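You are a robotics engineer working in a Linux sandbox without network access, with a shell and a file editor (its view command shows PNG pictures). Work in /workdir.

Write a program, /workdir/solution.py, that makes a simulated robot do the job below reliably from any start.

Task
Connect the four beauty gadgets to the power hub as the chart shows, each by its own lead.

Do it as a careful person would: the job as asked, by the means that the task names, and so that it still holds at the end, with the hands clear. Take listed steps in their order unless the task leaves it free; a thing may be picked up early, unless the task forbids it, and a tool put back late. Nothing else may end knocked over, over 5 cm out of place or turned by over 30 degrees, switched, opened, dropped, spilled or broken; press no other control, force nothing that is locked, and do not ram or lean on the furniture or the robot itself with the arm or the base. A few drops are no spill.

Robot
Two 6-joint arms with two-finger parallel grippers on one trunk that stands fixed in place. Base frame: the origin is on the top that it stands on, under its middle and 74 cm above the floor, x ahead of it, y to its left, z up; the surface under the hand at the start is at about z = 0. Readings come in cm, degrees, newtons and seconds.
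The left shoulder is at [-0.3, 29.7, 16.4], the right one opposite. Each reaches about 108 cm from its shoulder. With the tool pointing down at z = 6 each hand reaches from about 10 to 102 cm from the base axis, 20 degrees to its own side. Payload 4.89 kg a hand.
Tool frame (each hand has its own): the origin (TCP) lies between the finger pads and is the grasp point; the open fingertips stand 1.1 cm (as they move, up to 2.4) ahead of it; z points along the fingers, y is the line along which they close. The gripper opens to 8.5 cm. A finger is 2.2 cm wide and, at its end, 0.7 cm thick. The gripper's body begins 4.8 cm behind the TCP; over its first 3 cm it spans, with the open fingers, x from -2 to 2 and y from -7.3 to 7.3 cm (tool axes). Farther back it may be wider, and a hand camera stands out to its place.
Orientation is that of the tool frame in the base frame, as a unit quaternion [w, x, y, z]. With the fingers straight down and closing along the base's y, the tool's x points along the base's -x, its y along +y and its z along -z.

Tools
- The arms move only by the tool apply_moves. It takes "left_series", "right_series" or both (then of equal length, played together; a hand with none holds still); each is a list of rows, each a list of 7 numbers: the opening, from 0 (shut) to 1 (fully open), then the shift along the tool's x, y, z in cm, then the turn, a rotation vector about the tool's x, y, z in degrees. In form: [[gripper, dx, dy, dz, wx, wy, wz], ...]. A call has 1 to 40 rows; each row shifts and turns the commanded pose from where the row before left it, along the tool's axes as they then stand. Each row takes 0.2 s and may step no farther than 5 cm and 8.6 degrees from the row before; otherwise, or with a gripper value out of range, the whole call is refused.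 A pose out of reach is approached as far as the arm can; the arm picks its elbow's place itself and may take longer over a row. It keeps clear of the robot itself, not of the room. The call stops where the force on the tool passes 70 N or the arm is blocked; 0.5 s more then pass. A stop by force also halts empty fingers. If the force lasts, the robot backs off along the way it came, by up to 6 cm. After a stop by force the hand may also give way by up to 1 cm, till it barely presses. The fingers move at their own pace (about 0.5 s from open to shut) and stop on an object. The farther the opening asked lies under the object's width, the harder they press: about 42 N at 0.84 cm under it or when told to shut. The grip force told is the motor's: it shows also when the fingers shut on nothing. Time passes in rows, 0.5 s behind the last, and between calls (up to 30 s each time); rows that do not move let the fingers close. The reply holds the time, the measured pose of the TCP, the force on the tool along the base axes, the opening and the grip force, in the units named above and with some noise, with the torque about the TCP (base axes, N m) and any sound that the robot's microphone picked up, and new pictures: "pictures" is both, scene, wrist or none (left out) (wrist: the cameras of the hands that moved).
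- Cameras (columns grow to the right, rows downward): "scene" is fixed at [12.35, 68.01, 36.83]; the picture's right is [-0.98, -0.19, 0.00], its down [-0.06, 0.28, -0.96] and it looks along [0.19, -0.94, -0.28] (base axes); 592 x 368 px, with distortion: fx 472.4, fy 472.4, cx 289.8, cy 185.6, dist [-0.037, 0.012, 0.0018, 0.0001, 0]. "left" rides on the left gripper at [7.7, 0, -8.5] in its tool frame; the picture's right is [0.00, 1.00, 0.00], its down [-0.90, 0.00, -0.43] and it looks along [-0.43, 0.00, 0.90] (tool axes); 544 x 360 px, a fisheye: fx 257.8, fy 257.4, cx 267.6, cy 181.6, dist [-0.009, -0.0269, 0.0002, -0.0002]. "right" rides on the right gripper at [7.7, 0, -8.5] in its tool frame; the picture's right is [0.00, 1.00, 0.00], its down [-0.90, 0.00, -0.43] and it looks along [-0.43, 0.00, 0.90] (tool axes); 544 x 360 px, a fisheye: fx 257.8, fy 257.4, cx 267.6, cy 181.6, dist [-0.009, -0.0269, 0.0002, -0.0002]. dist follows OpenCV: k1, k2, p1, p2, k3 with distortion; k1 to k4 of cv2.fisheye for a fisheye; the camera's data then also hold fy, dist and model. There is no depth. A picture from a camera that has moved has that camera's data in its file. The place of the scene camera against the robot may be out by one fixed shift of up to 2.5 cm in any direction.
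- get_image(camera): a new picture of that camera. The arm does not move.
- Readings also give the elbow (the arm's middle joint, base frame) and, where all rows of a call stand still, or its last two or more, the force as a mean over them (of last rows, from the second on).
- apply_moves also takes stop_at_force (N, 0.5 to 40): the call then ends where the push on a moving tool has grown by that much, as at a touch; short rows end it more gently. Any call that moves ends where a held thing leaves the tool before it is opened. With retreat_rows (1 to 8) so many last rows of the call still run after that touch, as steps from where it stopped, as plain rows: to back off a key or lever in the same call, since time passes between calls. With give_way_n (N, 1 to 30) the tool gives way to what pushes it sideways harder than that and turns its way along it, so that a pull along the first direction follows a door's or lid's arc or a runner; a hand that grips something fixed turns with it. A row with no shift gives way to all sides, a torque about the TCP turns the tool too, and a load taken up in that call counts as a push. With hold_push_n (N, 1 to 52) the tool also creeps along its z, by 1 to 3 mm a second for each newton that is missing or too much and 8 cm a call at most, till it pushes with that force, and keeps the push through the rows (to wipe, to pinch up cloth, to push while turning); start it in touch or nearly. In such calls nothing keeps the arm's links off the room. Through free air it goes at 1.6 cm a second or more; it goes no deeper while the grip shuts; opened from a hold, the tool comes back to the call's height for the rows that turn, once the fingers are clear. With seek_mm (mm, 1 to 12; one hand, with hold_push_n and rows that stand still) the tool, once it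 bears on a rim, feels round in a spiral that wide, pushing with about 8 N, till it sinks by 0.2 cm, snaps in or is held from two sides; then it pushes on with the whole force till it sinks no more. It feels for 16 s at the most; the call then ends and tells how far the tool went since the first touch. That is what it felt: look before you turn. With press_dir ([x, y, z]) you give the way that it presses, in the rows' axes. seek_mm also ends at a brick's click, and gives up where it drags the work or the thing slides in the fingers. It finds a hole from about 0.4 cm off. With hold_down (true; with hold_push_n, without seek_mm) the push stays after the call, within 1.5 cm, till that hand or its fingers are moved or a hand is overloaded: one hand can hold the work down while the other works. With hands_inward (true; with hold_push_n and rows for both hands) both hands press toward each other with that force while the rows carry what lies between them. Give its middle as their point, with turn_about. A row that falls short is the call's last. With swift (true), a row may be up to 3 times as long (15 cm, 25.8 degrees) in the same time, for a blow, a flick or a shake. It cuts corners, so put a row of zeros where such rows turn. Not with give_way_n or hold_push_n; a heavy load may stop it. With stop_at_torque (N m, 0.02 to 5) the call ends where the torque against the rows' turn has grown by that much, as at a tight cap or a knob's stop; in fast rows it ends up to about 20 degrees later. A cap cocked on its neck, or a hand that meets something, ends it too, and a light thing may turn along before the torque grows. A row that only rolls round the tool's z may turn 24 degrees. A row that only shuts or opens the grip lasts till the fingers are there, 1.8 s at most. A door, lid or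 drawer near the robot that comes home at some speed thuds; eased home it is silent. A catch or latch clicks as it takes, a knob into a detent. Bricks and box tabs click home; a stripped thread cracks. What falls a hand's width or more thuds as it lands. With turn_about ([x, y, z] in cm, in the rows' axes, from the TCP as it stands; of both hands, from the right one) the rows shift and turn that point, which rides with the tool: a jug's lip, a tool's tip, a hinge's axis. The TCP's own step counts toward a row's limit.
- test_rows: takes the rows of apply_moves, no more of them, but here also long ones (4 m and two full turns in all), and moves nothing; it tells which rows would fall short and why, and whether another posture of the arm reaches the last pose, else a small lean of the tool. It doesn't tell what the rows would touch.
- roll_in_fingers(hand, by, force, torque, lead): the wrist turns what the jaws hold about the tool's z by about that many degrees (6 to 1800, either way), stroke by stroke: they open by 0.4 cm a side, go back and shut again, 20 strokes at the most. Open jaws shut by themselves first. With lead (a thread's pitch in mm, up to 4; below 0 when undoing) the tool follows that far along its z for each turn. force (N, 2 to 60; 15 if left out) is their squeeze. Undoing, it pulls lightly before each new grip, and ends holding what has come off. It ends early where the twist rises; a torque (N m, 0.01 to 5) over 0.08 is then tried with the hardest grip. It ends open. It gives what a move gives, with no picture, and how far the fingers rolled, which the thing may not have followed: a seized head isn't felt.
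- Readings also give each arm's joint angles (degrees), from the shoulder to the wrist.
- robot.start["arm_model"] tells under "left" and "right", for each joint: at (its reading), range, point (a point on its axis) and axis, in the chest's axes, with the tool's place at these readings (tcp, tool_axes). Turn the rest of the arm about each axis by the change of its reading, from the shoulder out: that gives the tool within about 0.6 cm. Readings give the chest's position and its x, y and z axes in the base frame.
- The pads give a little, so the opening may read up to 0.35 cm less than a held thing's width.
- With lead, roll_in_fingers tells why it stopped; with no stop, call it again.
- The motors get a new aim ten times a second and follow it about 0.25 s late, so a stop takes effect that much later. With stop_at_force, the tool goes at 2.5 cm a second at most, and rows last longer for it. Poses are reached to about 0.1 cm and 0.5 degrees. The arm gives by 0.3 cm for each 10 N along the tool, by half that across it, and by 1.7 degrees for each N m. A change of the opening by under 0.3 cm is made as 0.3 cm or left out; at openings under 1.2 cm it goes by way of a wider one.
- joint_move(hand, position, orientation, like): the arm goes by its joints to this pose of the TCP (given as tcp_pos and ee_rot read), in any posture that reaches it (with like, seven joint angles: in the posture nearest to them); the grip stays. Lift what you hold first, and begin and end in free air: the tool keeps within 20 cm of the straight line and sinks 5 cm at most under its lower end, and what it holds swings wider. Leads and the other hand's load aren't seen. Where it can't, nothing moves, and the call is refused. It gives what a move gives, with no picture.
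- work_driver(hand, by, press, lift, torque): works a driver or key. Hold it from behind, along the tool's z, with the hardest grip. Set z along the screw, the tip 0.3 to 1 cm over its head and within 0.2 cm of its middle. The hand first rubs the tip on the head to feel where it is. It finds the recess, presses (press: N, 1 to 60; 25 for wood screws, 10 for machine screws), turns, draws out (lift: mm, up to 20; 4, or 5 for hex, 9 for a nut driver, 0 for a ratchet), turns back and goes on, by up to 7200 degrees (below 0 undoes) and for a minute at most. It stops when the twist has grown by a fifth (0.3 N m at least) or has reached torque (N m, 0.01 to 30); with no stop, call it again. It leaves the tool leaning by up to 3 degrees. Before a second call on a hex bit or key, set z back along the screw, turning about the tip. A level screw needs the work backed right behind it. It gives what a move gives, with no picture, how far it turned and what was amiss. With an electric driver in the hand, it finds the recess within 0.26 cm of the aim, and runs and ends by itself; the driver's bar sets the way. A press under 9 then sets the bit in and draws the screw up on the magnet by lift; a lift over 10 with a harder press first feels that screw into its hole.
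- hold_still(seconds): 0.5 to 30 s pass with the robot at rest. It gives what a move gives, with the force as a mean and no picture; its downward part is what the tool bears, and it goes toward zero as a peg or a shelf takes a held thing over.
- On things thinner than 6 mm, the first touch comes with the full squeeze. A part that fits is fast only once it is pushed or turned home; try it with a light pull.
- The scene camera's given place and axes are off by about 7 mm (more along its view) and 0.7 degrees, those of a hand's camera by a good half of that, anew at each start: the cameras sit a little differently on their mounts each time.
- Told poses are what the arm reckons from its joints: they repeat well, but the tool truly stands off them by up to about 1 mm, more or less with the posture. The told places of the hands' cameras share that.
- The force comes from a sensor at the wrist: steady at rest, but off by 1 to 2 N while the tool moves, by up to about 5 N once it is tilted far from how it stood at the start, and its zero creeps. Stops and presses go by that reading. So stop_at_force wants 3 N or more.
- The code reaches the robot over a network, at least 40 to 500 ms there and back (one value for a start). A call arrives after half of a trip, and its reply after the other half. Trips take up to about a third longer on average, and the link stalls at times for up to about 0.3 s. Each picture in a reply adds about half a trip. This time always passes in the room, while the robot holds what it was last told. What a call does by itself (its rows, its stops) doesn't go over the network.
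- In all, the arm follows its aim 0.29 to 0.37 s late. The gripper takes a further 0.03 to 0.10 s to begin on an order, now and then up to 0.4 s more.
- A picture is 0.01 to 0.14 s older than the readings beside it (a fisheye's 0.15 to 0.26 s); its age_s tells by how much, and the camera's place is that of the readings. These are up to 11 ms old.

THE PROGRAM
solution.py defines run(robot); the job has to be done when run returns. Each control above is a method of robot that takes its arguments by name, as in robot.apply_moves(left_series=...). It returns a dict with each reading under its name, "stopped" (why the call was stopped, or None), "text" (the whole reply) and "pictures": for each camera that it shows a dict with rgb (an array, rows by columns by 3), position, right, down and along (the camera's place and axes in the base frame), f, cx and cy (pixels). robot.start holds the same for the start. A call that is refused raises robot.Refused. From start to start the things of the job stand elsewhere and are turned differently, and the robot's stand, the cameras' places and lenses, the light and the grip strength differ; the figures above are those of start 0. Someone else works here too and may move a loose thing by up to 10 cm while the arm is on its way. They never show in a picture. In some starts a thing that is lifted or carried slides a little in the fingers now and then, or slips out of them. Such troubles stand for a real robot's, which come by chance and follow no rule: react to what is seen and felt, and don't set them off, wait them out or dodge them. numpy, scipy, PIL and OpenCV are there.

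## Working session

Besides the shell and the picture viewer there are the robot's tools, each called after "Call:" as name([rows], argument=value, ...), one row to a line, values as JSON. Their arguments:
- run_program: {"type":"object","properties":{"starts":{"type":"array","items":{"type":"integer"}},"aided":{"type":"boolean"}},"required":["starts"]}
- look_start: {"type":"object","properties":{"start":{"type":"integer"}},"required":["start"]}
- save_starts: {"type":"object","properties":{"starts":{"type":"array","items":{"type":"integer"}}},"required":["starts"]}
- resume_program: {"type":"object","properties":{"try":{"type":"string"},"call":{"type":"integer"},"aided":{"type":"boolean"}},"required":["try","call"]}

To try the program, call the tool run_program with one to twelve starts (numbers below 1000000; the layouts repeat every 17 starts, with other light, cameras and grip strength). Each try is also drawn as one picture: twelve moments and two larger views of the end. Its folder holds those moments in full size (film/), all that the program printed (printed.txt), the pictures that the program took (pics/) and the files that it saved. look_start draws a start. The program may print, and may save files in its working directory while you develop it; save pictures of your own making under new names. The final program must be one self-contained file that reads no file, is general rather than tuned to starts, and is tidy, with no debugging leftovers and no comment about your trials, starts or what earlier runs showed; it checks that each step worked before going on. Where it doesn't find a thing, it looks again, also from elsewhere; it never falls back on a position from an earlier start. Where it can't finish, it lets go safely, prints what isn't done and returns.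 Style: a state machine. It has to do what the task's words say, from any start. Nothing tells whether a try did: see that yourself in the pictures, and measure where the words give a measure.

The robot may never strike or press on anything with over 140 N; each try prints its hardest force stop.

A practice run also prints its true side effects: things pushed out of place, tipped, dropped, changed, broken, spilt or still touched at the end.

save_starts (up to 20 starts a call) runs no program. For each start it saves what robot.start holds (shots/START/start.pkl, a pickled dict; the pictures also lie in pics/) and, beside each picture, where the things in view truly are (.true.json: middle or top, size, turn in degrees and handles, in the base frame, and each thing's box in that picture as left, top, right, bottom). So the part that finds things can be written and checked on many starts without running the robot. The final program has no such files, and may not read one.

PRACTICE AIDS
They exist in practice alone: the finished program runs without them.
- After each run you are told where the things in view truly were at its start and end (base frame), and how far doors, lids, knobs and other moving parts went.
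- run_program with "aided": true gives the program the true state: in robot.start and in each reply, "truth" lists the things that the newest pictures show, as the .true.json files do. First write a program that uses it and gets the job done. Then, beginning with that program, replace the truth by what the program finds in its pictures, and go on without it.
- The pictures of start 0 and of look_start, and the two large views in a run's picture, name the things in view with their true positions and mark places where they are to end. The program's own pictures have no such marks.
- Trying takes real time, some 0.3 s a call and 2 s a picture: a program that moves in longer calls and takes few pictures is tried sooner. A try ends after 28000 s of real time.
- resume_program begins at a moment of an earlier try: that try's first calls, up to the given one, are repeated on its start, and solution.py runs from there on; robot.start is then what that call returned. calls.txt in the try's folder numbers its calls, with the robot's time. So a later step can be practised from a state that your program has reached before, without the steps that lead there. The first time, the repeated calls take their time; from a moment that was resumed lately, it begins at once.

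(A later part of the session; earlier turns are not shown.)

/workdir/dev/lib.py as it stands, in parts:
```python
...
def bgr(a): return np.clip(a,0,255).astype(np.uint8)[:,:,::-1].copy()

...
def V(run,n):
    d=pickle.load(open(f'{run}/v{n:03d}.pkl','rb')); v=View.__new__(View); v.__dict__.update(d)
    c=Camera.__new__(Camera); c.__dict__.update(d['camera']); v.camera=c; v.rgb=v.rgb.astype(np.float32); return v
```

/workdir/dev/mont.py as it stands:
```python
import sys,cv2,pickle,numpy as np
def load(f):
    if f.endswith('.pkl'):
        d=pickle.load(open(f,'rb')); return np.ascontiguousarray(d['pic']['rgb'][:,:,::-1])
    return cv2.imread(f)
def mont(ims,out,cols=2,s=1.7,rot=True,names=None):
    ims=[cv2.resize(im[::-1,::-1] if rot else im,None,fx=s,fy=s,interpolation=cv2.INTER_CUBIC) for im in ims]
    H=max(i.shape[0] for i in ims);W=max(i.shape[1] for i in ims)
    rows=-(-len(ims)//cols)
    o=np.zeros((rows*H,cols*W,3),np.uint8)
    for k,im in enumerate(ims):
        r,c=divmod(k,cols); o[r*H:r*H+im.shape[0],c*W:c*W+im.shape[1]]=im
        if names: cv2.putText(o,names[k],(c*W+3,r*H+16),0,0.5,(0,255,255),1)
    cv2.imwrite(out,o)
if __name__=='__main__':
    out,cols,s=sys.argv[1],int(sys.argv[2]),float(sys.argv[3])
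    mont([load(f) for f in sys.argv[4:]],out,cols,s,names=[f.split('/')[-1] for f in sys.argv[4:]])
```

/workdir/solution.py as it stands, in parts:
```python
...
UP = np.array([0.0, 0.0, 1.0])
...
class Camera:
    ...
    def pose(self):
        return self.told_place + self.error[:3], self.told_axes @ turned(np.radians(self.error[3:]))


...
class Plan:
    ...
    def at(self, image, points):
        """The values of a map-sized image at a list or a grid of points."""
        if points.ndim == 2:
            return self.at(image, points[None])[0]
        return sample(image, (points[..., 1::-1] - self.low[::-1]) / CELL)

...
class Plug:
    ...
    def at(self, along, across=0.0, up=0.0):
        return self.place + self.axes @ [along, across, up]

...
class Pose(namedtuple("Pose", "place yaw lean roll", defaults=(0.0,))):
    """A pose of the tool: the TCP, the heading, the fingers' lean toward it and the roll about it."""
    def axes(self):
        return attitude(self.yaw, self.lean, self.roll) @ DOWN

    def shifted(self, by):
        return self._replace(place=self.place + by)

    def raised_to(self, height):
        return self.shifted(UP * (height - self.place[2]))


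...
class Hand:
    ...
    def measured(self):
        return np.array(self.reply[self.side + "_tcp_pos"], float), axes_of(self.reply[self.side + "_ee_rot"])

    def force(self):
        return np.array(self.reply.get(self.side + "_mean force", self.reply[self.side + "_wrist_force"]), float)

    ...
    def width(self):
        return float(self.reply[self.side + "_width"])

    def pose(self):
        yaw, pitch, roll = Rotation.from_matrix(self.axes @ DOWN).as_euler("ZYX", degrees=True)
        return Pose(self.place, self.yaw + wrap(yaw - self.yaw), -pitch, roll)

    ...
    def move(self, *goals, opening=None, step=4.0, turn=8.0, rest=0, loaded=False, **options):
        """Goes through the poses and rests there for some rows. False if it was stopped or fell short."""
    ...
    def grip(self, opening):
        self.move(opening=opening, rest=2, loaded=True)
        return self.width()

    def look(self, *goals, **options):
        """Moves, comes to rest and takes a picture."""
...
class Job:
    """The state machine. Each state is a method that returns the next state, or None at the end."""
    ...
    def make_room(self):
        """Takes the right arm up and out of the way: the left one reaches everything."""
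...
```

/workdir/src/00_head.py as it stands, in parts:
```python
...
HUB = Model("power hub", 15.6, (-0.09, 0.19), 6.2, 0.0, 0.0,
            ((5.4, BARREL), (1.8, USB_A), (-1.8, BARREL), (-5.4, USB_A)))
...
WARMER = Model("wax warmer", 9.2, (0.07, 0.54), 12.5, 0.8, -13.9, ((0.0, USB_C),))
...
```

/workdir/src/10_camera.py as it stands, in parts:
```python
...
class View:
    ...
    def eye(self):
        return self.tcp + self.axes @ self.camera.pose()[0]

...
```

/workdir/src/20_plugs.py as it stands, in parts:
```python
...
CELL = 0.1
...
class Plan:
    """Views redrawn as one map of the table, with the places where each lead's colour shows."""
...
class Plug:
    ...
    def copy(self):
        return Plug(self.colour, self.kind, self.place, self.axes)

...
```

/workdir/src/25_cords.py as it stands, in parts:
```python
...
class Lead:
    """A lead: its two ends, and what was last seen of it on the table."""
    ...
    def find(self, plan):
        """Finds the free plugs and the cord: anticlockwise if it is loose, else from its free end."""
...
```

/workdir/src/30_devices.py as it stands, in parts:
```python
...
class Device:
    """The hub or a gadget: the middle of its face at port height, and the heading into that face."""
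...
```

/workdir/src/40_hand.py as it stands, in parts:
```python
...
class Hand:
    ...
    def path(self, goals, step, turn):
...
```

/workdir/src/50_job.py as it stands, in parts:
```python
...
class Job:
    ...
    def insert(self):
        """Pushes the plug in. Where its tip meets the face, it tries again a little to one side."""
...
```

```bash
cd /workdir && cat dev/lg.sh && dev/lg.sh 015_start25 1 200
```

```text
#!/bin/bash
# lg.sh run [from] [count]
grep -v "^\[[0-9]*\] \(power\|lit\|nail\|wax\|brush\|calibrate\)\|call None \[\]" /workdir/runs/$1/log.txt | sed 's/, /,/g; s/ lead in the / /; s/ lead in / /; s/ of the power hub//' | cut -c1-${W:-170} | tail -n +${2:-1} | head -${3:-60}
[10] seen red[40]l(35,7,-7)l(34,0,-7) yel[40]A(35,-8,25)C(37,-15,21) bla[40]l(32,-25,-11)l(30,-31,-11) blu[40]A(24,5,-0)C(24,-2,-1)
[11] == move blue for red handle [7.0,2.0] moves 1
[11] call 4 (left hand): force changed by as much as was asked; the commanded po ["left joints allow a turn about the tool's z of: [70.0,-10.0]"] [7.8,3.6,2.4]
[11] cord 90 237 [7.73,3.79,2.4] -122 0 False w 0.27
[11] lay at [28.0,21.0] -15 w 0.27
[15] seen red[40]l(35,7,-8)l(34,0,-7) yel[40]A(35,-8,22)C(37,-15,20) bla[40]l(32,-25,-11)l(30,-31,-11) blu[12]A(14,25,5)C(14,18,2)
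[20] seen red[40]l(35,7,-8)l(34,0,-7) yel[40]A(35,-8,22)C(37,-15,20) bla[40]l(32,-25,-11)l(30,-31,-11) blu[17]A(14,25,4)A(14,18,4)
[24] call  ['left hand out of reach,approached as far as the arm can: row 4 (row 4: joint 3 at its end (1 is at the should',"left joints allow a turn about the tool's z o
[25] seen red[40]l(35,7,-7)l(34,0,-7) yel[40]A(35,-8,21)C(37,-15,20) bla[40]l(32,-25,-11)l(30,-31,-11) blu[17]A(14,25,4)A(14,18,4)
[25] == red plug at [35.0,7.0] try 1
[27] plug barrel [36.23,6.71,0.56] ypr [-8.0,-2.0,2.0] fit 0.85 way 0.0
[27] grasp True width 1.16 raised -0.08 the red lit mirror
[28] align w 1.16 mid -0.03 tip -0.04 pitch -0.14 fit 0.85 port [42.49,15.81] [0.02,0.06] 0.98
[28]   push 0 0.29/4 0.57/7 0.82/8 1.08/10! 1.23/14! [-0.05,0.04] [2.0,4.0]
[28] == red plug at [34.0,0.0] try 2
[30] plug barrel [35.32,-0.51,0.61] ypr [-34.0,-0.0,2.0] fit 0.95 way 0.0
[30] grasp True width 1.16 raised 0.01 the red port 1
[31] align w 1.16 mid 0.01 tip 0.01 pitch -0.2 fit 0.95 port [42.48,-3.11] [0.13,-0.01] 0.97
[31]   push 0 0.29/4 0.57/6 0.90/7! 1.02/7! [0.01,0.0] [1.0,0.0]
[35] seen yel[40]A(35,-8,22)C(37,-15,20) bla[40]l(32,-25,-12)l(30,-31,-11) blu[11]A(14,25,5)A(14,18,2)
[40] seen yel[40]A(35,-8,22)C(37,-15,20) bla[40]l(32,-25,-12)l(30,-31,-11) blu[17]A(14,25,5)A(14,18,4)
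[44] call  ['left hand out of reach,approached as far as the arm can: row 4 (row 4: joint 3 at its end (1 is at the should',"left joints allow a turn about the tool's z o
[45] seen yel[40]A(35,-8,22)C(37,-15,21) bla[40]l(32,-25,-11)l(31,-31,-11) blu[17]A(14,25,5)A(14,18,4)
[46] == move black for yellow handle [14.0,-25.0] moves 1
[46] cord 96 199 [14.43,-23.75,2.6] 72 -15 True w 0.2
[46] lay at [35.0,6.0] 0 w 0.2
[50] seen yel[40]A(35,-8,22)C(37,-15,18) bla[40]l(34,10,-12)l(34,5,12) blu[11]A(14,25,5)C(14,18,3)
[55] seen yel[40]A(35,-8,22)C(37,-15,18) bla[40]l(34,10,-12)l(34,5,12) blu[18]A(14,25,5)A(14,18,5)
[59] call  ['left hand out of reach,approached as far as the arm can: row 4 (row 4: joint 3 at its end (1 is at the should',"left joints allow a turn about the tool's z o
[60] seen yel[40]A(35,-8,21)C(37,-15,20) bla[40]l(34,10,-11)l(34,5,13) blu[18]A(14,25,5)A(14,18,5)
[61] == move yellow for yellow handle [20.0,-18.0] moves 1
[61] cord 90 199 [19.54,-15.82,2.4] -107 0 True w 0.27
[61] lay at [33.0,-23.0] 0 w 0.2
[61] call  ['left hand out of reach,approached as far as the arm can: row 1 (row 1: the arm would meet the other arm; shor',"left joints allow a turn about the tool's z o
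[61] call  ['left hand out of reach,approached as far as the arm can: row 1 (row 1: the arm would meet the other arm; shor',"left joints allow a turn about the tool's z o
[62] call  ["left joints allow a turn about the tool's z of: [110.0,-70.0]",'the right upper arm leant on something,up to 26 N'] [15.5,-22.5,9.6]
[62] call  ["left joints allow a turn about the tool's z of: [220.0,-120.0]",'the right upper arm leant on something,up to 23 N'] [31.0,-16.7,23.2]
[65] seen yel[40]A(29,-18,-1)A(32,-25,16) bla[40]l(34,10,-11)l(34,5,12) blu[12]A(14,25,5)C(14,18,3)
[70] seen yel[40]A(29,-18,-1)A(32,-25,16) bla[40]l(34,10,-11)l(34,5,12) blu[18]A(14,25,5)A(14,18,4)
[70] call  ['left hand out of reach,approached as far as the arm can: row 1 (row 1: joint 3 at its end (1 is at the should',"left joints allow a turn about the tool's z o
[75] seen yel[40]A(29,-18,-1)C(32,-25,18) bla[40]l(34,10,-11)l(34,5,12) blu[18]A(14,25,5)A(14,18,4)
[75] == yellow plug at [29.0,-18.0] try 1
[77] plug USB-A [30.82,-17.76,0.4] ypr [-2.0,3.0,-1.0] fit 0.83 way 0.0
[77] grasp True width 1.8 raised -0.03 the yellow port 4
[78] align w 1.8 mid 0.01 tip -0.08 pitch -2.25 fit 0.98 port [42.45,-13.9] [-0.07,0.01] 0.97
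[78]   push 0 0.21/5 0.37/9 0.57/12 0.98/12! 1.01/17! [-0.02,0.03] [1.0,1.0]
[78] == yellow plug at [32.0,-25.0] try 2
[80] plug USB-C [34.23,-25.31,0.43] ypr [-22.0,1.0,1.0] fit 0.84 way 0.0
[80] grasp True width 1.39 raised -0.0 the yellow brush washer
[81] align w 1.39 mid 0.01 tip 0.01 pitch -0.1 fit 0.84 port [42.46,-33.01] [0.04,0.05] 0.94
[81]   push 0 0.08/7 0.27/9 0.68/10! 0.74/12! [-0.02,0.02] [2.0,2.0]
[85] seen bla[40]l(34,10,-10)l(34,5,12) blu[12]A(14,25,5)C(14,18,2)
[90] seen bla[40]l(34,10,-10)l(34,5,12) blu[18]A(14,25,5)A(14,17,3)
[90] call  ['left hand out of reach,approached as far as the arm can: row 1 (row 1: joint 3 at its end (1 is at the should',"left joints allow a turn about the tool's z o
[95] seen bla[40]l(34,10,-11)l(34,5,13) blu[18]A(14,25,5)A(14,17,3)
[96] == move black for black handle [18.0,6.0] moves 2
[96] cord 90 199 [17.68,7.8,2.4] -114 0 True w 0.2
[96] lay at [30.0,-7.0] 0 w 0.2
[100] seen bla[40]l(27,-1,3)l(28,-10,11) blu[11]A(14,25,5)C(14,18,2)
[105] seen bla[40]l(27,-1,3)l(28,-10,11) blu[18]A(14,25,5)A(14,18,5)
[109] call  ['left hand out of reach,approached as far as the arm can: row 4 (row 4: joint 3 at its end (1 is at the should',"left joints allow a turn about the tool's z 
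[110] seen bla[40]l(27,-1,3)l(28,-10,11) blu[18]A(14,25,5)A(14,18,5)
[110] == black plug at [28.0,-10.0] try 1
[112] plug barrel [29.72,-9.43,0.63] ypr [11.0,-0.0,-0.0] fit 0.96 way 0.0
[112] grasp True width 1.16 raised 0.02 the black port 3
[113] align w 1.16 mid -0.01 tip -0.01 pitch 0.19 fit 0.97 port [42.5,-10.33] [0.06,-0.02] 0.97
[113]   push 0 0.20/4 0.49/7 0.79/8 1.03/11! 1.03/15! [0.03,-0.02] [-0.0,2.0]
[113] == black plug at [27.0,-1.0] try 2
[115] plug barrel [28.12,0.95,0.62] ypr [38.0,1.0,-0.0] fit 0.88 way 0.0
[115] grasp True width 1.16 raised 0.05 the black nail drill
[116] align w 1.16 mid 0.04 tip 0.04 pitch -0.07 fit 0.95 port [42.46,5.19] [0.05,0.04] 0.98
[116]   push 0 0.22/7 0.50/10 0.75/14 0.95/16 1.16/19! 1.36/20! [0.0,0.04] [1.0,4.0]
[120] seen blu[11]A(14,25,5)C(14,18,2)
[125] seen blu[18]A(14,25,5)A(14,17,2)
[129] call  ['left hand out of reach,approached as far as the arm can: row 4 (row 4: joint 3 at its end (1 is at the should',"left joints allow a turn about the tool's z 
[130] seen blu[18]A(14,25,5)A(14,17,2)
[131] == move blue for blue handle [6.0,18.0] moves 2
[131] GONE
[135] seen blu[11]A(14,25,5)C(14,18,2)
[140] seen blu[18]A(14,25,5)A(14,18,5)
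[144] call  ['left hand out of reach,approached as far as the arm can: row 4 (row 4: joint 3 at its end (1 is at the should',"left joints allow a turn about the tool's z 
[145] seen blu[18]A(14,25,5)A(14,18,5)
[146] == move blue for blue handle [6.0,18.0] moves 3
[146] GONE
[150] seen blu[11]A(14,25,5)C(14,18,2)
[155] seen blu[18]A(14,25,5)A(14,18,3)
[159] call  ['left hand out of reach,approached as far as the arm can: row 4 (row 4: joint 3 at its end (1 is at the should',"left joints allow a turn about the tool's z 
[160] seen blu[18]A(14,25,5)A(14,18,3)
[161] == move blue for blue handle [6.0,18.0] moves 4
[161] GONE
[165] seen blu[11]A(14,25,5)C(14,18,2)
[170] seen blu[18]A(14,25,5)A(14,18,5)
[174] call  ['left hand out of reach,approached as far as the arm can: row 4 (row 4: joint 3 at its end (1 is at the should',"left joints allow a turn about the tool's z 
[175] seen blu[18]A(14,25,5)A(14,18,5)
[176] == move blue for blue handle [6.0,18.0] moves 5
[176] GONE
[180] seen blu[12]A(14,25,4)A(14,18,3)
[185] seen blu[18]A(14,25,5)A(14,18,5)
[189] call  ['left hand out of reach,approached as far as the arm can: row 4 (row 4: joint 3 at its end (1 is at the should',"left joints allow a turn about the tool's z 
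[190] seen blu[18]A(14,25,5)A(14,18,5)
[191] == move blue for blue handle [6.0,18.0] moves 6
[191] GONE
[195] seen blu[12]A(14,25,5)A(14,18,3)
[200] seen blu[18]A(14,25,5)A(14,18,5)
[204] call  ['left hand out of reach,approached as far as the arm can: row 4 (row 4: joint 3 at its end (1 is at the should',"left joints allow a turn about the tool's z 
[205] seen blu[18]A(14,25,5)A(14,18,5)
[206] == move blue for blue handle [6.0,18.0] moves 7
[206] GONE
[210] seen blu[11]A(14,25,5)A(14,18,3)
[215] seen blu[18]A(14,25,5)A(14,18,3)
[219] call  ['left hand out of reach,approached as far as the arm can: row 4 (row 4: joint 3 at its end (1 is at the should',"left joints allow a turn about the tool's z 
[220] seen blu[18]A(14,25,5)A(14,18,3)
[220] == blue plug at [14.0,18.0] try 1
[221] NO HOLD
[222] == move blue for blue handle [6.0,18.0] moves 8
[222] GONE
[226] seen blu[11]A(14,25,5)C(14,18,2)
[231] seen blu[18]A(14,25,5)A(14,18,4)
[235] call  ['left hand out of reach,approached as far as the arm can: row 4 (row 4: joint 3 at its end (1 is at the should',"left joints allow a turn about the tool's z 
[236] seen blu[18]A(14,25,5)A(14,18,4)
[236] == blue plug at [14.0,18.0] try 2
[237] NO HOLD
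[238] == move blue for blue handle [6.0,18.0] moves 9
[238] GONE
[242] seen blu[11]A(14,25,5)A(14,18,3)
[247] seen blu[18]A(14,25,5)A(14,18,5)
[251] call  ['left hand out of reach,approached as far as the arm can: row 4 (row 4: joint 3 at its end (1 is at the should',"left joints allow a turn about the tool's z 
[252] seen blu[18]A(14,25,5)A(14,18,5)
[252] == blue plug at [14.0,18.0] try 3
[253] NO HOLD
[254] == move blue for blue handle [6.0,18.0] moves 10
[254] GONE
[258] seen blu[11]A(14,25,5)C(14,18,2)
[263] seen blu[18]A(14,25,5)A(14,18,5)
[267] call  ['left hand out of reach,approached as far as the arm can: row 4 (row 4: joint 3 at its end (1 is at the should',"left joints allow a turn about the tool's z 
[268] seen blu[18]A(14,25,5)A(14,18,5)
[268] == blue plug at [14.0,18.0] try 4
[269] NO HOLD
[270] == move blue for blue handle [6.0,18.0] moves 11
[270] GONE
[274] seen blu[12]A(14,25,5)A(14,18,3)
[279] seen blu[18]A(14,25,5)A(14,18,3)
[283] call  ['left hand out of reach,approached as far as the arm can: row 4 (row 4: joint 3 at its end (1 is at the should',"left joints allow a turn about the tool's z 
[284] seen blu[18]A(14,25,5)A(14,18,3)
[284] == blue plug at [14.0,18.0] try 5
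[285] NO HOLD
[286] == move blue for blue handle [6.0,18.0] moves 12
[286] GONE
[290] seen blu[11]A(14,25,5)C(14,18,2)
[295] seen blu[18]A(14,25,5)A(14,18,5)
[299] call  ['left hand out of reach,approached as far as the arm can: row 4 (row 4: joint 3 at its end (1 is at the should',"left joints allow a turn about the tool's z 
[300] seen blu[18]A(14,25,5)A(14,18,5)
[300] == blue plug at [14.0,18.0] try 6
[301] NO HOLD
[302] == move blue for blue handle [6.0,18.0] moves 13
[302] GONE
[306] seen blu[11]A(14,25,5)A(14,18,3)
[311] seen blu[18]A(14,25,5)A(14,18,4)
[315] call  ['left hand out of reach,approached as far as the arm can: row 4 (row 4: joint 3 at its end (1 is at the should',"left joints allow a turn about the tool's z 
[316] seen blu[18]A(14,25,5)A(14,18,4)
[316] == blue plug at [14.0,18.0] try 7
[317] NO HOLD
[318] == move blue for blue handle [6.0,18.0] moves 14
[318] GONE
[322] seen blu[11]A(14,25,5)A(14,18,3)
[327] seen blu[17]A(14,25,5)A(14,18,5)
[331] call  ['left hand out of reach,approached as far as the arm can: row 4 (row 4: joint 3 at its end (1 is at the should',"left joints allow a turn about the tool's z 
[332] seen blu[17]A(14,25,5)A(14,18,5)
[332] == blue plug at [14.0,18.0] try 8
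[333] NO HOLD
[334] == move blue for blue handle [6.0,18.0] moves 15
[334] GONE
[338] seen blu[11]A(14,25,5)C(14,18,2)
[343] seen blu[18]A(14,25,5)A(14,18,5)
[347] call  ['left hand out of reach,approached as far as the arm can: row 4 (row 4: joint 3 at its end (1 is at the should',"left joints allow a turn about the tool's z 
[348] seen blu[18]A(14,25,5)A(14,18,5)
[348] == blue plug at [14.0,18.0] try 9
[349] NO HOLD
[350] == move blue for blue handle [6.0,18.0] moves 16
[350] GONE
[354] seen blu[11]A(14,25,5)C(14,18,2)
[359] seen blu[18]A(14,25,5)A(14,18,4)
[363] call  ['left hand out of reach,approached as far as the arm can: row 4 (row 4: joint 3 at its end (1 is at the should',"left joints allow a turn about the tool's z 
[364] seen blu[18]A(14,25,5)A(14,18,4)
[364] == blue plug at [14.0,18.0] try 10
[365] NO HOLD
[366] == move blue for blue handle [6.0,18.0] moves 17
[366] GONE
[370] seen blu[11]A(14,25,5)C(14,18,2)
[375] seen blu[18]A(14,25,5)A(14,17,0)
[379] call  ['left hand out of reach,approached as far as the arm can: row 4 (row 4: joint 3 at its end (1 is at the should',"left joints allow a turn about the tool's z 
[380] seen blu[18]A(14,25,5)A(14,17,0)
```

```bash
cd /workdir && cat dev/vm.py dev/lib.py | head -60; python3 dev/vm.py 3 0.8 015_start25:8,9,11,13,14,19 
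```

```text
import sys,pickle,numpy as np
sys.path.insert(0,'/workdir/dev')
from mont import mont
# vm.py cols scale run:n,n,n run:n ...
ims=[];names=[]
for a in sys.argv[3:]:
    r,ns=a.split(':')
    import glob; r=glob.glob(f'/workdir/runs/{r}')[0]
    for n in ns.split(','):
        f=sorted(glob.glob(r+'/v*.pkl'))[-1] if n=='e' else f'{r}/v{int(n):03d}.pkl'
        ims.append(np.ascontiguousarray(pickle.load(open(f,'rb'))['rgb'][:,:,::-1])); names.append(r.split('/')[-1]+' '+f[-7:-4])
mont(ims,'/workdir/view/m.png',int(sys.argv[1]),float(sys.argv[2]),names=names)
import glob,pickle,json,sys,re
for _f in sorted(glob.glob('/workdir/src/*.py')): exec(compile(open(_f).read(),_f,'exec'))
DATA=sorted(glob.glob('/workdir/runs/00[89]_start*'))
def start_no(d): return int(re.search(r'start(\d+)',d).group(1))
def mount_of(d):
    return Camera(pickle.load(open(f'/workdir/shots/{start_no(d)%17}/start.pkl','rb')),'left')
def loadv(d,n,m):
    p=pickle.load(open(f'{d}/{n}.pkl','rb')); return View(p['pic'],m,p['last']['left_width'])
def truth(d): return pickle.load(open(d+'/truth.pkl','rb'))
def bgr(a): return np.clip(a,0,255).astype(np.uint8)[:,:,::-1].copy()

def setup(d):
    m=mount_of(d); vs=[loadv(d,f'top{i}',m) for i in range(3)]; calibrate(vs); learn_table_colour(vs); return m,vs
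def true_plugs(d):
    out=[]
    for t in truth(d):
        if 'plug' in t['name']:
            k={1.2:BARREL,1.8:USB_A,1.4:USB_C}[t['size'][0]]
            out.append((t['name'].split()[0],k,np.array(t['centre']),t['yaw']+90,t['tilt']))
    return out
def V(run,n):
    d=pickle.load(open(f'{run}/v{n:03d}.pkl','rb')); v=View.__new__(View); v.__dict__.update(d)
    c=Camera.__new__(Camera); c.__dict__.update(d['camera']); v.camera=c; v.rgb=v.rgb.astype(np.float32); return v
```

View /workdir/view/m.png

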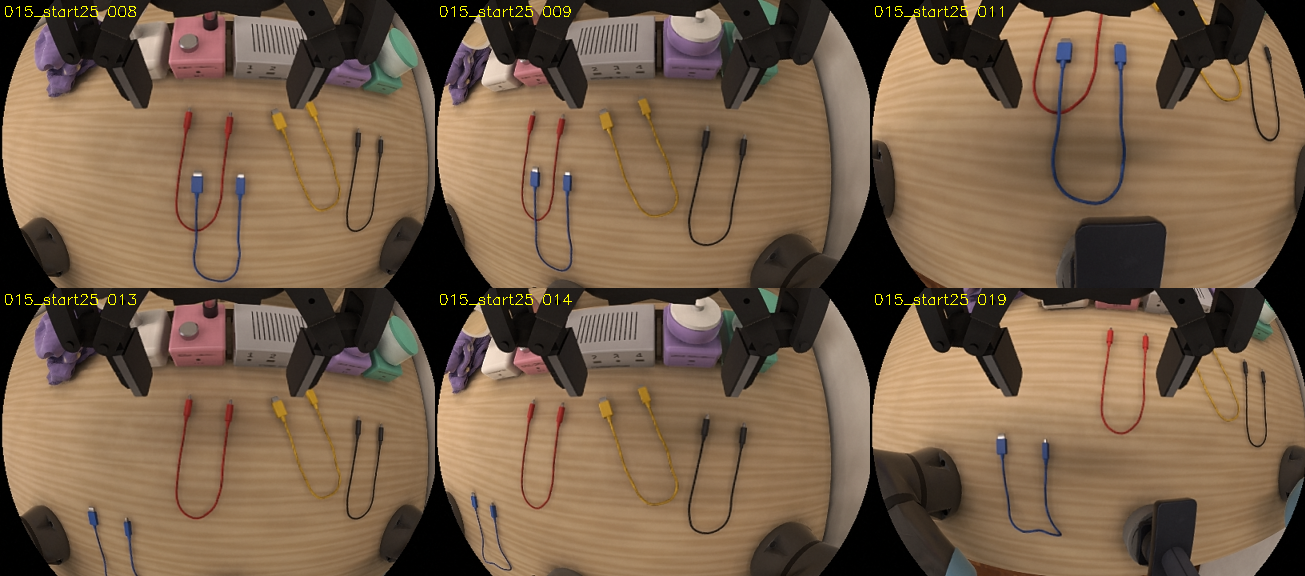

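```bash
cd /workdir && ls runs/015_start25 | grep -v pkl; sed -n 10,32p runs/015_start25/calls.txt | cut -c1-200; cat > dev/t21.py <<'E'
exec(open('/workdir/dev/lib.py').read())
r='/workdir/runs/015_start25'
vs=[V(r,n) for n in (7,8,9,10,11)]
plan=Plan(vs,(-4.0,-54.0),(42.2,44.0))
hub=Device(HUB,np.array([42.5,-8.5,2.96])); w=Device(WARMER,np.array([42.5,-22.4,2.96]))
l=Lead('blue',hub,1,w); l.find(plan)
im=bgr(plan.tints*vs[0].camera.table_colour); im[plan.masks['blue']>0]=(255,255,0)
for p in l.line: cv2.circle(im,(int((p[1]-plan.low[1])/CELL),int((p[0]-plan.low[0])/CELL)),1,(0,0,255),-1)
print(len(l.line),l.line[[0,90,-1]])
cv2.imwrite('/workdir/view/m.png',im[::-1,::-1])
E
python3 dev/t21.py
```

```text
calls.txt
film
film.png
log.txt
pics
printed.txt
solution.py
10 22.1 s apply_moves
11 24.3 s apply_moves
12 26.6 s apply_moves
13 28.8 s apply_moves
14 29.9 s test_rows
15 33.3 s apply_moves
16 34.2 s test_rows
17 34.4 s test_rows
18 34.5 s test_rows
19 34.7 s test_rows
20 34.8 s test_rows
21 35.0 s test_rows
22 35.1 s test_rows
23 35.3 s test_rows
24 35.5 s test_rows
25 35.6 s test_rows
26 35.8 s test_rows
27 35.9 s test_rows
28 36.1 s test_rows
29 36.2 s test_rows
30 36.4 s test_rows
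31 36.5 s test_rows
32 36.7 s test_rows
199 [[25.00323191  5.00025039  0.5       ]
 [ 7.73475832  3.79169775  0.5       ]
 [24.70236883 -1.79919879  0.5       ]]
```

View /workdir/view/m.png

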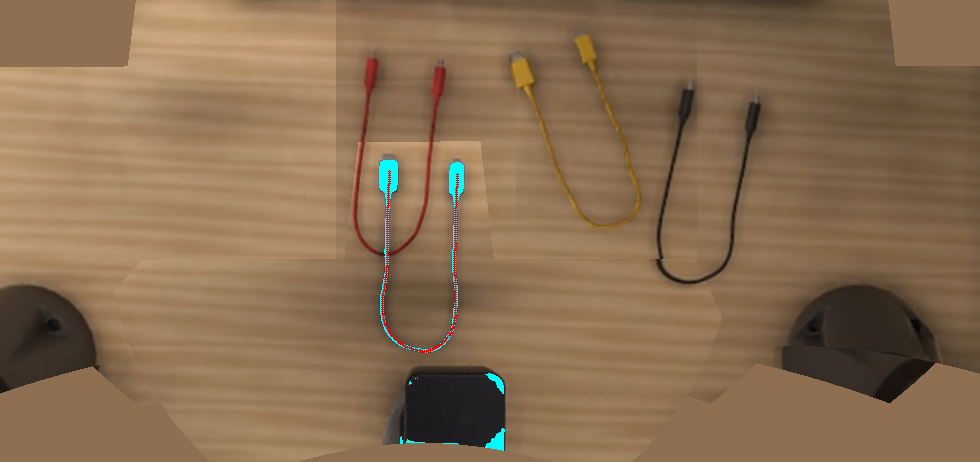

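```bash
cd /workdir && cat dev/build.py; cat dev/exp2.py | head -40; cat runs/015_start25/printed.txt | head; python3 - <<'E'
import json,glob
for s in (2,4,12):
    f=glob.glob(f'/workdir/shots/{s}/pics/*scene*.true.json')[0]
    t=json.load(open(f)); t=t if isinstance(t,list) else t.get('things',t)
    for x in t:
        if 'plug' not in x['name'] and 'lead' not in x['name']: print(s,{k:v for k,v in x.items() if k!='box'})
E
```

```text
import glob,sys
s=''.join(open(f).read() for f in sorted(glob.glob('/workdir/src/*.py')))
if 'final' in sys.argv: s=''.join(l for l in s.splitlines(True) if not l.rstrip().endswith('#DBG'))
open('/workdir/solution.py','w').write(s); compile(s,'s','exec'); print(len(s.splitlines()),'lines')

def run(robot):
    j=Job(robot); j.make_room(); j.calibrate(); h=j.hand
    for p in [Pose(np.array([36.,-8,30]),0,45),Pose(np.array([40.,-8,17]),0,60),Pose(np.array([40.,-18,22]),20,50),Pose(np.array([38.,12,27]),-10,45),
              Pose(np.array([38.,28,30]),-40,45),Pose(np.array([52.,36,30]),-80,45),Pose(np.array([60.,32,26]),-90,55),Pose(np.array([38.,28,36]),-40,30),Pose(np.array([36.,-30,34]),30,40),Pose(np.array([44.,-42,32]),45,25)]:
        if h.reaches(p): h.look(p); print('ok',p.place,h.reply['stopped'])
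        else: print('no',p.place)
    h.move(Pose(np.array([34.,-20,34]),0,0))
Not done: the blue lead in port 2 of the power hub
Not done: the blue lead in the wax warmer
2 {'name': 'brush washer', 'centre': [47.5, -33.0, 7.1], 'size': [9.2, 10.0, 14.2], 'yaw': -90.0, 'tilt': 0, 'foot_top_z': [0.0, 14.2]}
2 {'name': 'wax warmer', 'centre': [47.5, -22.4, 6.3], 'size': [9.2, 10.0, 12.5], 'yaw': -90.0, 'tilt': 0, 'foot_top_z': [0.0, 12.5]}
2 {'name': 'lit mirror', 'centre': [47.5, 15.8, 10.5], 'size': [9.8, 10.0, 20.9], 'yaw': -90.0, 'tilt': 0, 'foot_top_z': [0.0, 20.9]}
2 {'name': 'power hub', 'centre': [47.5, -8.5, 3.1], 'size': [15.6, 10.0, 6.2], 'yaw': -90.0, 'tilt': 0, 'foot_top_z': [0.0, 6.2]}
4 {'name': 'brush washer', 'centre': [47.5, -33.0, 7.1], 'size': [9.2, 10.0, 14.2], 'yaw': -90.0, 'tilt': 0, 'foot_top_z': [0.0, 14.2]}
4 {'name': 'nail drill', 'centre': [47.5, 5.2, 9.4], 'size': [8.8, 10.0, 18.8], 'yaw': -90.0, 'tilt': 0, 'foot_top_z': [0.0, 18.8]}
4 {'name': 'lit mirror', 'centre': [47.5, 15.8, 10.5], 'size': [9.8, 10.0, 20.9], 'yaw': -90.0, 'tilt': 0, 'foot_top_z': [0.0, 20.9]}
4 {'name': 'wax warmer', 'centre': [60.7, -13.3, 6.3], 'size': [9.2, 10.0, 12.5], 'yaw': -99.0, 'tilt': 0, 'foot_top_z': [0.0, 12.5]}
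12 {'name': 'nail drill', 'centre': [47.5, 5.2, 9.4], 'size': [8.8, 10.0, 18.8], 'yaw': -90.0, 'tilt': 0, 'foot_top_z': [0.0, 18.8]}
12 {'name': 'power hub', 'centre': [47.5, -8.5, 3.1], 'size': [15.6, 10.0, 6.2], 'yaw': -90.0, 'tilt': 0, 'foot_top_z': [0.0, 6.2]}
12 {'name': 'lit mirror', 'centre': [59.8, 11.6, 10.5], 'size': [9.8, 10.0, 20.9], 'yaw': -91.0, 'tilt': 0, 'foot_top_z': [0.0, 20.9]}
12 {'name': 'wax warmer', 'centre': [59.8, -13.6, 6.3], 'size': [9.2, 10.0, 12.5], 'yaw': -93.0, 'tilt': 0, 'foot_top_z': [0.0, 12.5]}
```

```bash
cd /workdir && cat dev/clear.py; cat dev/tri.py
```

```text
import sys; sys.path.insert(0,'/workdir/dev')
from lib import *
S=pickle.load(open('/workdir/shots/0/start.pkl','rb')); M=S['arm_model']['left']
AX=np.array(M['axis'],float); PT=np.array(M['point'],float); AT=np.array(M['at'],float); RNG=np.array(M['range'],float); CH=np.array(S['chest position'])
def frames(q):
    A,s=np.eye(3),CH.copy(); out=[]
    for a,at,ax,p in zip(q,AT,AX,PT):
        T=turned(np.radians(a-at)*ax); s,A=s+A@(p-T@p),A@T; out.append((A,s))
    return out
def fk(q):
    A,s=frames(q)[-1]; return s+A@M['tcp'],A@np.array(M['tool_axes']).T
free=[0,1,3,4,5,6]
def ik(place,axes,q0):
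    def f(x):
        q=q0.copy(); q[free]=x; p,A=fk(q); return np.concatenate([p-place,20*rotvec_of(A.T@axes)])
    r=least_squares(f,np.clip(q0[free],RNG[free,0]+.1,RNG[free,1]-.1),bounds=(RNG[free,0],RNG[free,1]),max_nfev=25); q=q0.copy(); q[free]=r.x
    return q if r.cost<1e-2 else None
def follow(poses,q=AT):
    q=np.array(q,float)
    for p in poses:
        q=ik(p.place,p.axes(),q)
        if q is None: return None
    return q
def arm_balls(q):
    F=frames(q); W3=np.array([47.16,5.85,37.16]); out=[]
    for k,a,b,r in [(3,PT[3],PT[4],4.3),(3,PT[4]-5.5*AX[4],PT[4],4.1),(4,PT[4],PT[5],4.1),(4,PT[5]-5.5*AX[5],PT[5],4.1),(5,PT[5],W3,4.1),(5,W3+[0,0,5.5],W3-[0,0,8],4.1)]:
        A,s=F[k]; out.append(np.column_stack([np.linspace(a,b,14)@A.T+s,np.full(14,r)]))
    return np.vstack(out)
def grip_balls(opening):
    h=opening/2; kn=6.3+opening/8.5
    prof=np.array([(h+.8,2.4),(h+1.3,1),(h+1.4,-1.2),(h+2.4,-1.9),(kn-.3,-5.3),(kn,-6.3),(kn-.6,-7.4),(4.2,-8.6)])
    prof=np.vstack([np.linspace(a,b,4) for a,b in zip(prof,prof[1:])])
    P=[(x*(1.1 if z>-1.3 else 2),s*y,z) for y,z in prof for x in(-1,0,1) for s in(-1,-.5,.5,1)]
    P+=[(3.8*np.cos(a),3.8*np.sin(a),z) for a in np.arange(0,6.28,.4) for z in np.arange(-15,-7.9,1)]
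    P+=[(x,y,z) for x in(5,6.3,8,9.6) for y in(-1.7,1.7) for z in((-11.5,-13) if x==5 else (-8.2,-10,-11.8))]
    P+=[(x,y,z) for x in(-6,-4.5) for y in(-2.3,2.3) for z in(-8.3,-10.5,-12.7)]
    return np.array(P)
def sbox(P,c,size,A=np.eye(3)):
    d=np.abs((P-c)@A)-np.array(size)/2; return np.linalg.norm(np.maximum(d,0),axis=1)+np.minimum(d.max(1),0)
def scyl(P,c,r,h,ax=2):
    D=P-c; d=np.column_stack([np.linalg.norm(np.delete(D,ax,1),axis=1)-r,np.abs(D[:,ax])-h/2]); return np.linalg.norm(np.maximum(d,0),axis=1)+np.minimum(d.max(1),0)
def world(P,skip=()):
    o={'table':P[:,2],'wall':73.6-P[:,0],'hub':sbox(P,(47.5,-8.5,3.05),(10,15.6,6.1)),'rail':sbox(P,(53.1,-8.4,2),(1.2,61,4)),
     'board':sbox(P,(58.5,-10,27.85),(.5,36.2,23.6),attitude(0,-15)),'legL':sbox(P,(56.6,2.8,10),(1.5,1.7,20)),'legR':sbox(P,(56.6,-22.8,10),(1.5,1.7,20)),
     'mirror':np.minimum(sbox(P,(47.5,15.8,3),(10,9.8,6)),scyl(P,(49.2,15.8,15.7),5.2,2.6,0)),
     'drill':np.minimum(sbox(P,(47.5,5.2,3.5),(10,8.8,7)),scyl(P,(49.8,3,12.4),.9,12.8)),'wax':scyl(P,(47.5,-22.4,6.2),4.6,12.5),'washer':scyl(P,(47.5,-33,7.1),4.6,14.2),'pyj':sbox(P,(52,37,5),(21,20,10))}
    return {k:v for k,v in o.items() if k not in skip}
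def clearance(pose,opening,q,skip=()):
    G=pose.place+grip_balls(opening)@pose.axes().T; B=np.vstack([np.column_stack([G,0*G[:,0]]),arm_balls(q)])
    w=world(B[:,:3],skip); k=min(w,key=lambda k:(w[k]-B[:,3]).min()); i=np.argmin(w[k]-B[:,3])
    return round(float(w[k][i]-B[i,3]),1),k,('arm%d'%((i-len(G))//14) if i>=len(G) else grip_balls(opening)[i].round().tolist())
def pad_at(p,yaw,lean,roll=0,d=1.3):
    P=Pose(np.array(p,float),yaw,lean,roll); return P.shifted(-d*P.axes()[:,2])
def between(a,b,n=6): return [Pose(*(x+s*(y-x) for x,y in zip(a,b))) for s in np.arange(1,n+1)/n]
HOME=Pose(np.array([47.,5.9,29.3]),0.,0.)
if __name__=='__main__':
    for name,h,skip in [('drill as is',(61.8,-6.4,14.),('drill',)),('drill as is low',(61.8,-6.4,11.),('drill',)),('drill G1',(63.3,-5,14.),('drill',)),('wax G1',(63.3,-4,11.9),('wax',)),('wax left',(60.5,-4,11.9),('wax',)),('wax as is',(60.3,-13.5,11.9),('wax',))]:
        res=[]
        for up in(0,1):
            q=follow(between(HOME,pad_at(h,-97+180*up,55*(1-2*up)),10))
            for pitch in range(10,66,7):
                for yaw in range(-90,-126,-4):
                    P=pad_at(h,yaw+180*up,(90-pitch)*(1-2*up)); qq=q is not None and ik(P.place,P.axes(),q)
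                    if qq is not None and qq is not False: res.append((clearance(P,3.6,qq,skip),up,pitch,yaw))
        res.sort(key=lambda r:-r[0][0]); print(name); [print('  ',r) for u in (0,1) for r in [x for x in res if x[1]==u][:3]]
import sys; sys.path.insert(0,'/workdir/dev')
from lib import *
from mont import mont
def tri(obs,s=1.05):
    A=np.zeros((3,3));b=np.zeros(3);R=[]
    for v,(u,w) in obs:
        r=v.ray([543-((u+.5)/s-.5),359-((w+.5)/s-.5)]); P=np.eye(3)-np.outer(r,r); A+=P; b+=P@v.eye(); R.append((P,v.eye()))
    x=np.linalg.solve(A,b); return x.round(2),[round(float(np.linalg.norm(P@(x-e))),2) for P,e in R]
def box(c,size,yaw=0):
    c=np.array(c,float);P=np.array([(x,y,z) for x in(-.5,.5) for y in(-.5,.5) for z in(-.5,.5)])*size@attitude(yaw).T+c
    return [np.linspace(P[i],P[j],12) for i in range(8) for j in range(i) if bin(i^j).count('1')==1]
def cyl(x,y,r,z0,z1):
    a=np.linspace(0,2*np.pi,25); return [np.column_stack([x+r*np.cos(a),y+r*np.sin(a),0*a+z]) for z in (z0,z1)]
def over(v,lines,at,half=60,s=4):
    c=v.project(np.array(at,float)).round().astype(int); im=cv2.copyMakeBorder(bgr(v.rgb),200,200,200,200,0)
    im=cv2.resize(im[c[1]+200-half:c[1]+200+half,c[0]+200-half:c[0]+200+half],None,fx=s,fy=s,interpolation=cv2.INTER_CUBIC)
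    for l in lines: cv2.polylines(im,[(((v.project(l)-c+half+.5)*s-.5)*16).astype(np.int32)],False,(0,255,0),1,cv2.LINE_AA,4)
    return im
a={n:V('/workdir/runs/013_start2',n) for n in range(4,13)}; b={n:V('/workdir/runs/013_start12',n) for n in range(4,13)}
if __name__=='__main__':
    print('BL',tri([(a[4],(175,211)),(a[7],(297,194)),(a[5],(149,154)),(a[8],(320,191)),(a[10],(322,204))]))
    print('BR',tri([(a[4],(433,210)),(a[7],(494,182)),(a[5],(459,155)),(a[12],(350,227))]))
    print('TL',tri([(a[8],(291,43)),(a[10],(279,41)),(a[9],(261,44))]))
    print('pen tip',tri([(a[10],(281,176)),(b[5],(0,0))][:1]+[(a[9],(279,156))]))
    print('leg L top',tri([(a[5],(191,154)),(a[7],(333,194)),(a[4],(213,213))]))
    print('leg R top',tri([(a[5],(421,155)),(a[4],(398,212)),(a[6],(390,182))]))
    print('holder top',tri([(a[5],(277,220)),(a[7],(373,223)),(a[4],(281,243)),(a[6],(267,217))]))
    print('knob drill',tri([(a[5],(245,235)),(a[7],(365,243)),(a[4],(259,261)),(a[6],(232,229))]))
    print('wax knob top (bay)',tri([(a[5],(459,199)),(a[4],(412,269)),(a[6],(377,253)),(a[12],(283,271))]))
    print('mirror top (bay)',tri([(a[5],(71,116)),(a[4],(100,197)),(a[7],(229,178)),(a[8],(313,188))]))
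    print('mirror stem top',tri([(a[5],(70,208)),(a[4],(122,268)),(a[7],(236,277)),(a[8],(307,267))]))
    print('mirror stem foot',tri([(a[5],(73,250)),(a[4],(131,290)),(a[7],(239,306)),(a[8],(307,291))]))
```

```bash
cd /workdir && cp solution.py dev/solution_015.py && cat > dev/exp3.py <<'E'

def run(robot):
    j=Job(robot); j.make_room(); h=j.hand
    def mv(at,yaw,lean,op,to):
        P=Pose(np.array(at,float),yaw,lean)
        h.move(P.raised_to(32.),opening=op); h.move(P,step=1.,rest=2,stop_at_force=8); print('at',h.measured()[0],h.force(),h.reply['stopped'])
        print('w',h.grip(0.),h.force())
        h.look(P.shifted(3*UP),step=1.); print('lifted',h.width(),h.force(),h.reply['left_moment'])
        Q=P._replace(place=np.array([to[0],to[1],at[2]]))
        h.move(P.shifted([-11,0,3]),Q.shifted(3*UP),step=2.); h.move(Q.shifted(-.3*UP),step=.3,rest=2,stop_at_force=4); print('down',h.measured()[0],h.force(),h.width())
        h.grip(op); h.look(h.pose().shifted(-8*h.axes[:,2]),step=2.); h.move(h.pose().raised_to(32.))
    mv((49.2,15.8,19.5),-90,0,4,(30,28))
    mv((49.8,3.0,14.),0,10,4,(32,14))
    mv((47.5,-22.4,13.3),0,10,4,(30,-38))
    h.move(Pose(np.array([30.,0,34]),0,0))
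E
python3 dev/build.py && cat dev/exp3.py >> solution.py
```

```text
1382 lines
```

Call:
run_program(starts=[0])

```text
start 0: the program ran to its end; ended at 87 s after 31 calls; force stops 0; side effects: none; picture: runs/016_start0/film.png
truly, at the start (base frame, cm): red lead middle [20.2, -3.4, 0.2]; red plug middle [31.1, -5.7, 0.6], turned -84.0 degrees; red plug middle [30.3, 1.1, 0.6], turned -84.0 degrees; blue lead middle [21.2, 10.3, 0.2]; blue plug middle [30.6, 16.0, 0.5], turned -77.0 degrees; blue plug middle [32.0, 9.4, 0.5], turned -77.0 degrees; black lead middle [21.9, -31.9, 0.2]; black plug middle [32.9, -31.5, 0.6], turned -70.0 degrees; black plug middle [30.6, -25.1, 0.6], turned -70.0 degrees; yellow lead middle [22.6, -18.0, 0.2]; yellow plug middle [32.8, -13.7, 0.5], turned -85.0 degrees; yellow plug middle [33.2, -20.5, 0.5], turned -85.0 degrees; brush washer middle [47.5, -33.0, 7.1], turned -90.0 degrees; nail drill middle [47.5, 5.2, 9.4], turned -90.0 degrees; lit mirror middle [47.5, 15.8, 10.5], turned -90.0 degrees; wax warmer middle [47.5, -22.4, 6.3], turned -90.0 degrees
truly, at the end (base frame, cm): red lead middle [20.2, -3.4, 0.2]; red plug middle [31.1, -5.7, 0.6], turned -84.0 degrees; red plug middle [30.3, 1.1, 0.6], turned -84.0 degrees; blue lead middle [21.1, 10.3, 0.2]; blue plug middle [32.0, 9.4, 0.5], turned -77.0 degrees; black lead middle [21.8, -31.9, 0.2]; black plug middle [32.8, -31.5, 0.6], turned -72.0 degrees; black plug middle [30.6, -25.1, 0.6], turned -70.0 degrees; yellow lead middle [22.6, -18.0, 0.2]; yellow plug middle [32.8, -13.7, 0.5], turned -85.0 degrees; yellow plug middle [33.2, -20.5, 0.5], turned -85.0 degrees; nail drill middle [31.4, 15.8, 10.2], turned -92.0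 degrees; power hub middle [47.5, -8.5, 3.1], turned -90.0 degrees; lit mirror middle [31.2, 27.8, 10.5], turned -90.0 degrees
at [49.22 15.76 19.56] [ 0.29 -0.51 -0.15] None
w 1.64 [-1.93 -0.71  1.89]
lifted 1.52 [ -5.     0.47 -14.83] [-0.14, 1.11, 0.1]
down [30.12 27.93 20.48] [ 0.1  0.  -9.4] 1.28
at [49.81  2.96 14.09] [0.61 0.12 0.46] None
w 1.68 [0.77 2.06 0.83]
lifted 1.68 [ -1.    -0.07 -10.26] [-0.21, -0.01, 0.07]
down [32.05 13.97 15.53] [ 0.5 -0.4 -9. ] 1.68
at [ 47.36 -22.49  13.25] [0.12 0.06 0.39] None
w 1.96 [-0.88  3.41  3.99]
lifted 1.96 [  0.48   0.3  -11.02] [0.0, 0.09, 0.0]
down [ 29.94 -37.94  13.71] [ 0.6  0.  -8. ] 1.96
```

```bash
cd /workdir
python3 - <<'E'
import sys; sys.path.insert(0,'/workdir/dev')
from lib import *
from mont import mont
ims=[];names=[]
for r,ns in (('013_start2',(5,8,9,10)),('013_start12',(10,12))):
    for n in ns:
        v=V('/workdir/runs/'+r,n); ims.append(bgr(v.rgb)[::-1,::-1].copy()); names.append(f'{r} {n} {v.eye().round()}')
mont(ims,'/workdir/view/m.png',2,1.2,names=names)
E
```

```text
(no output)
```

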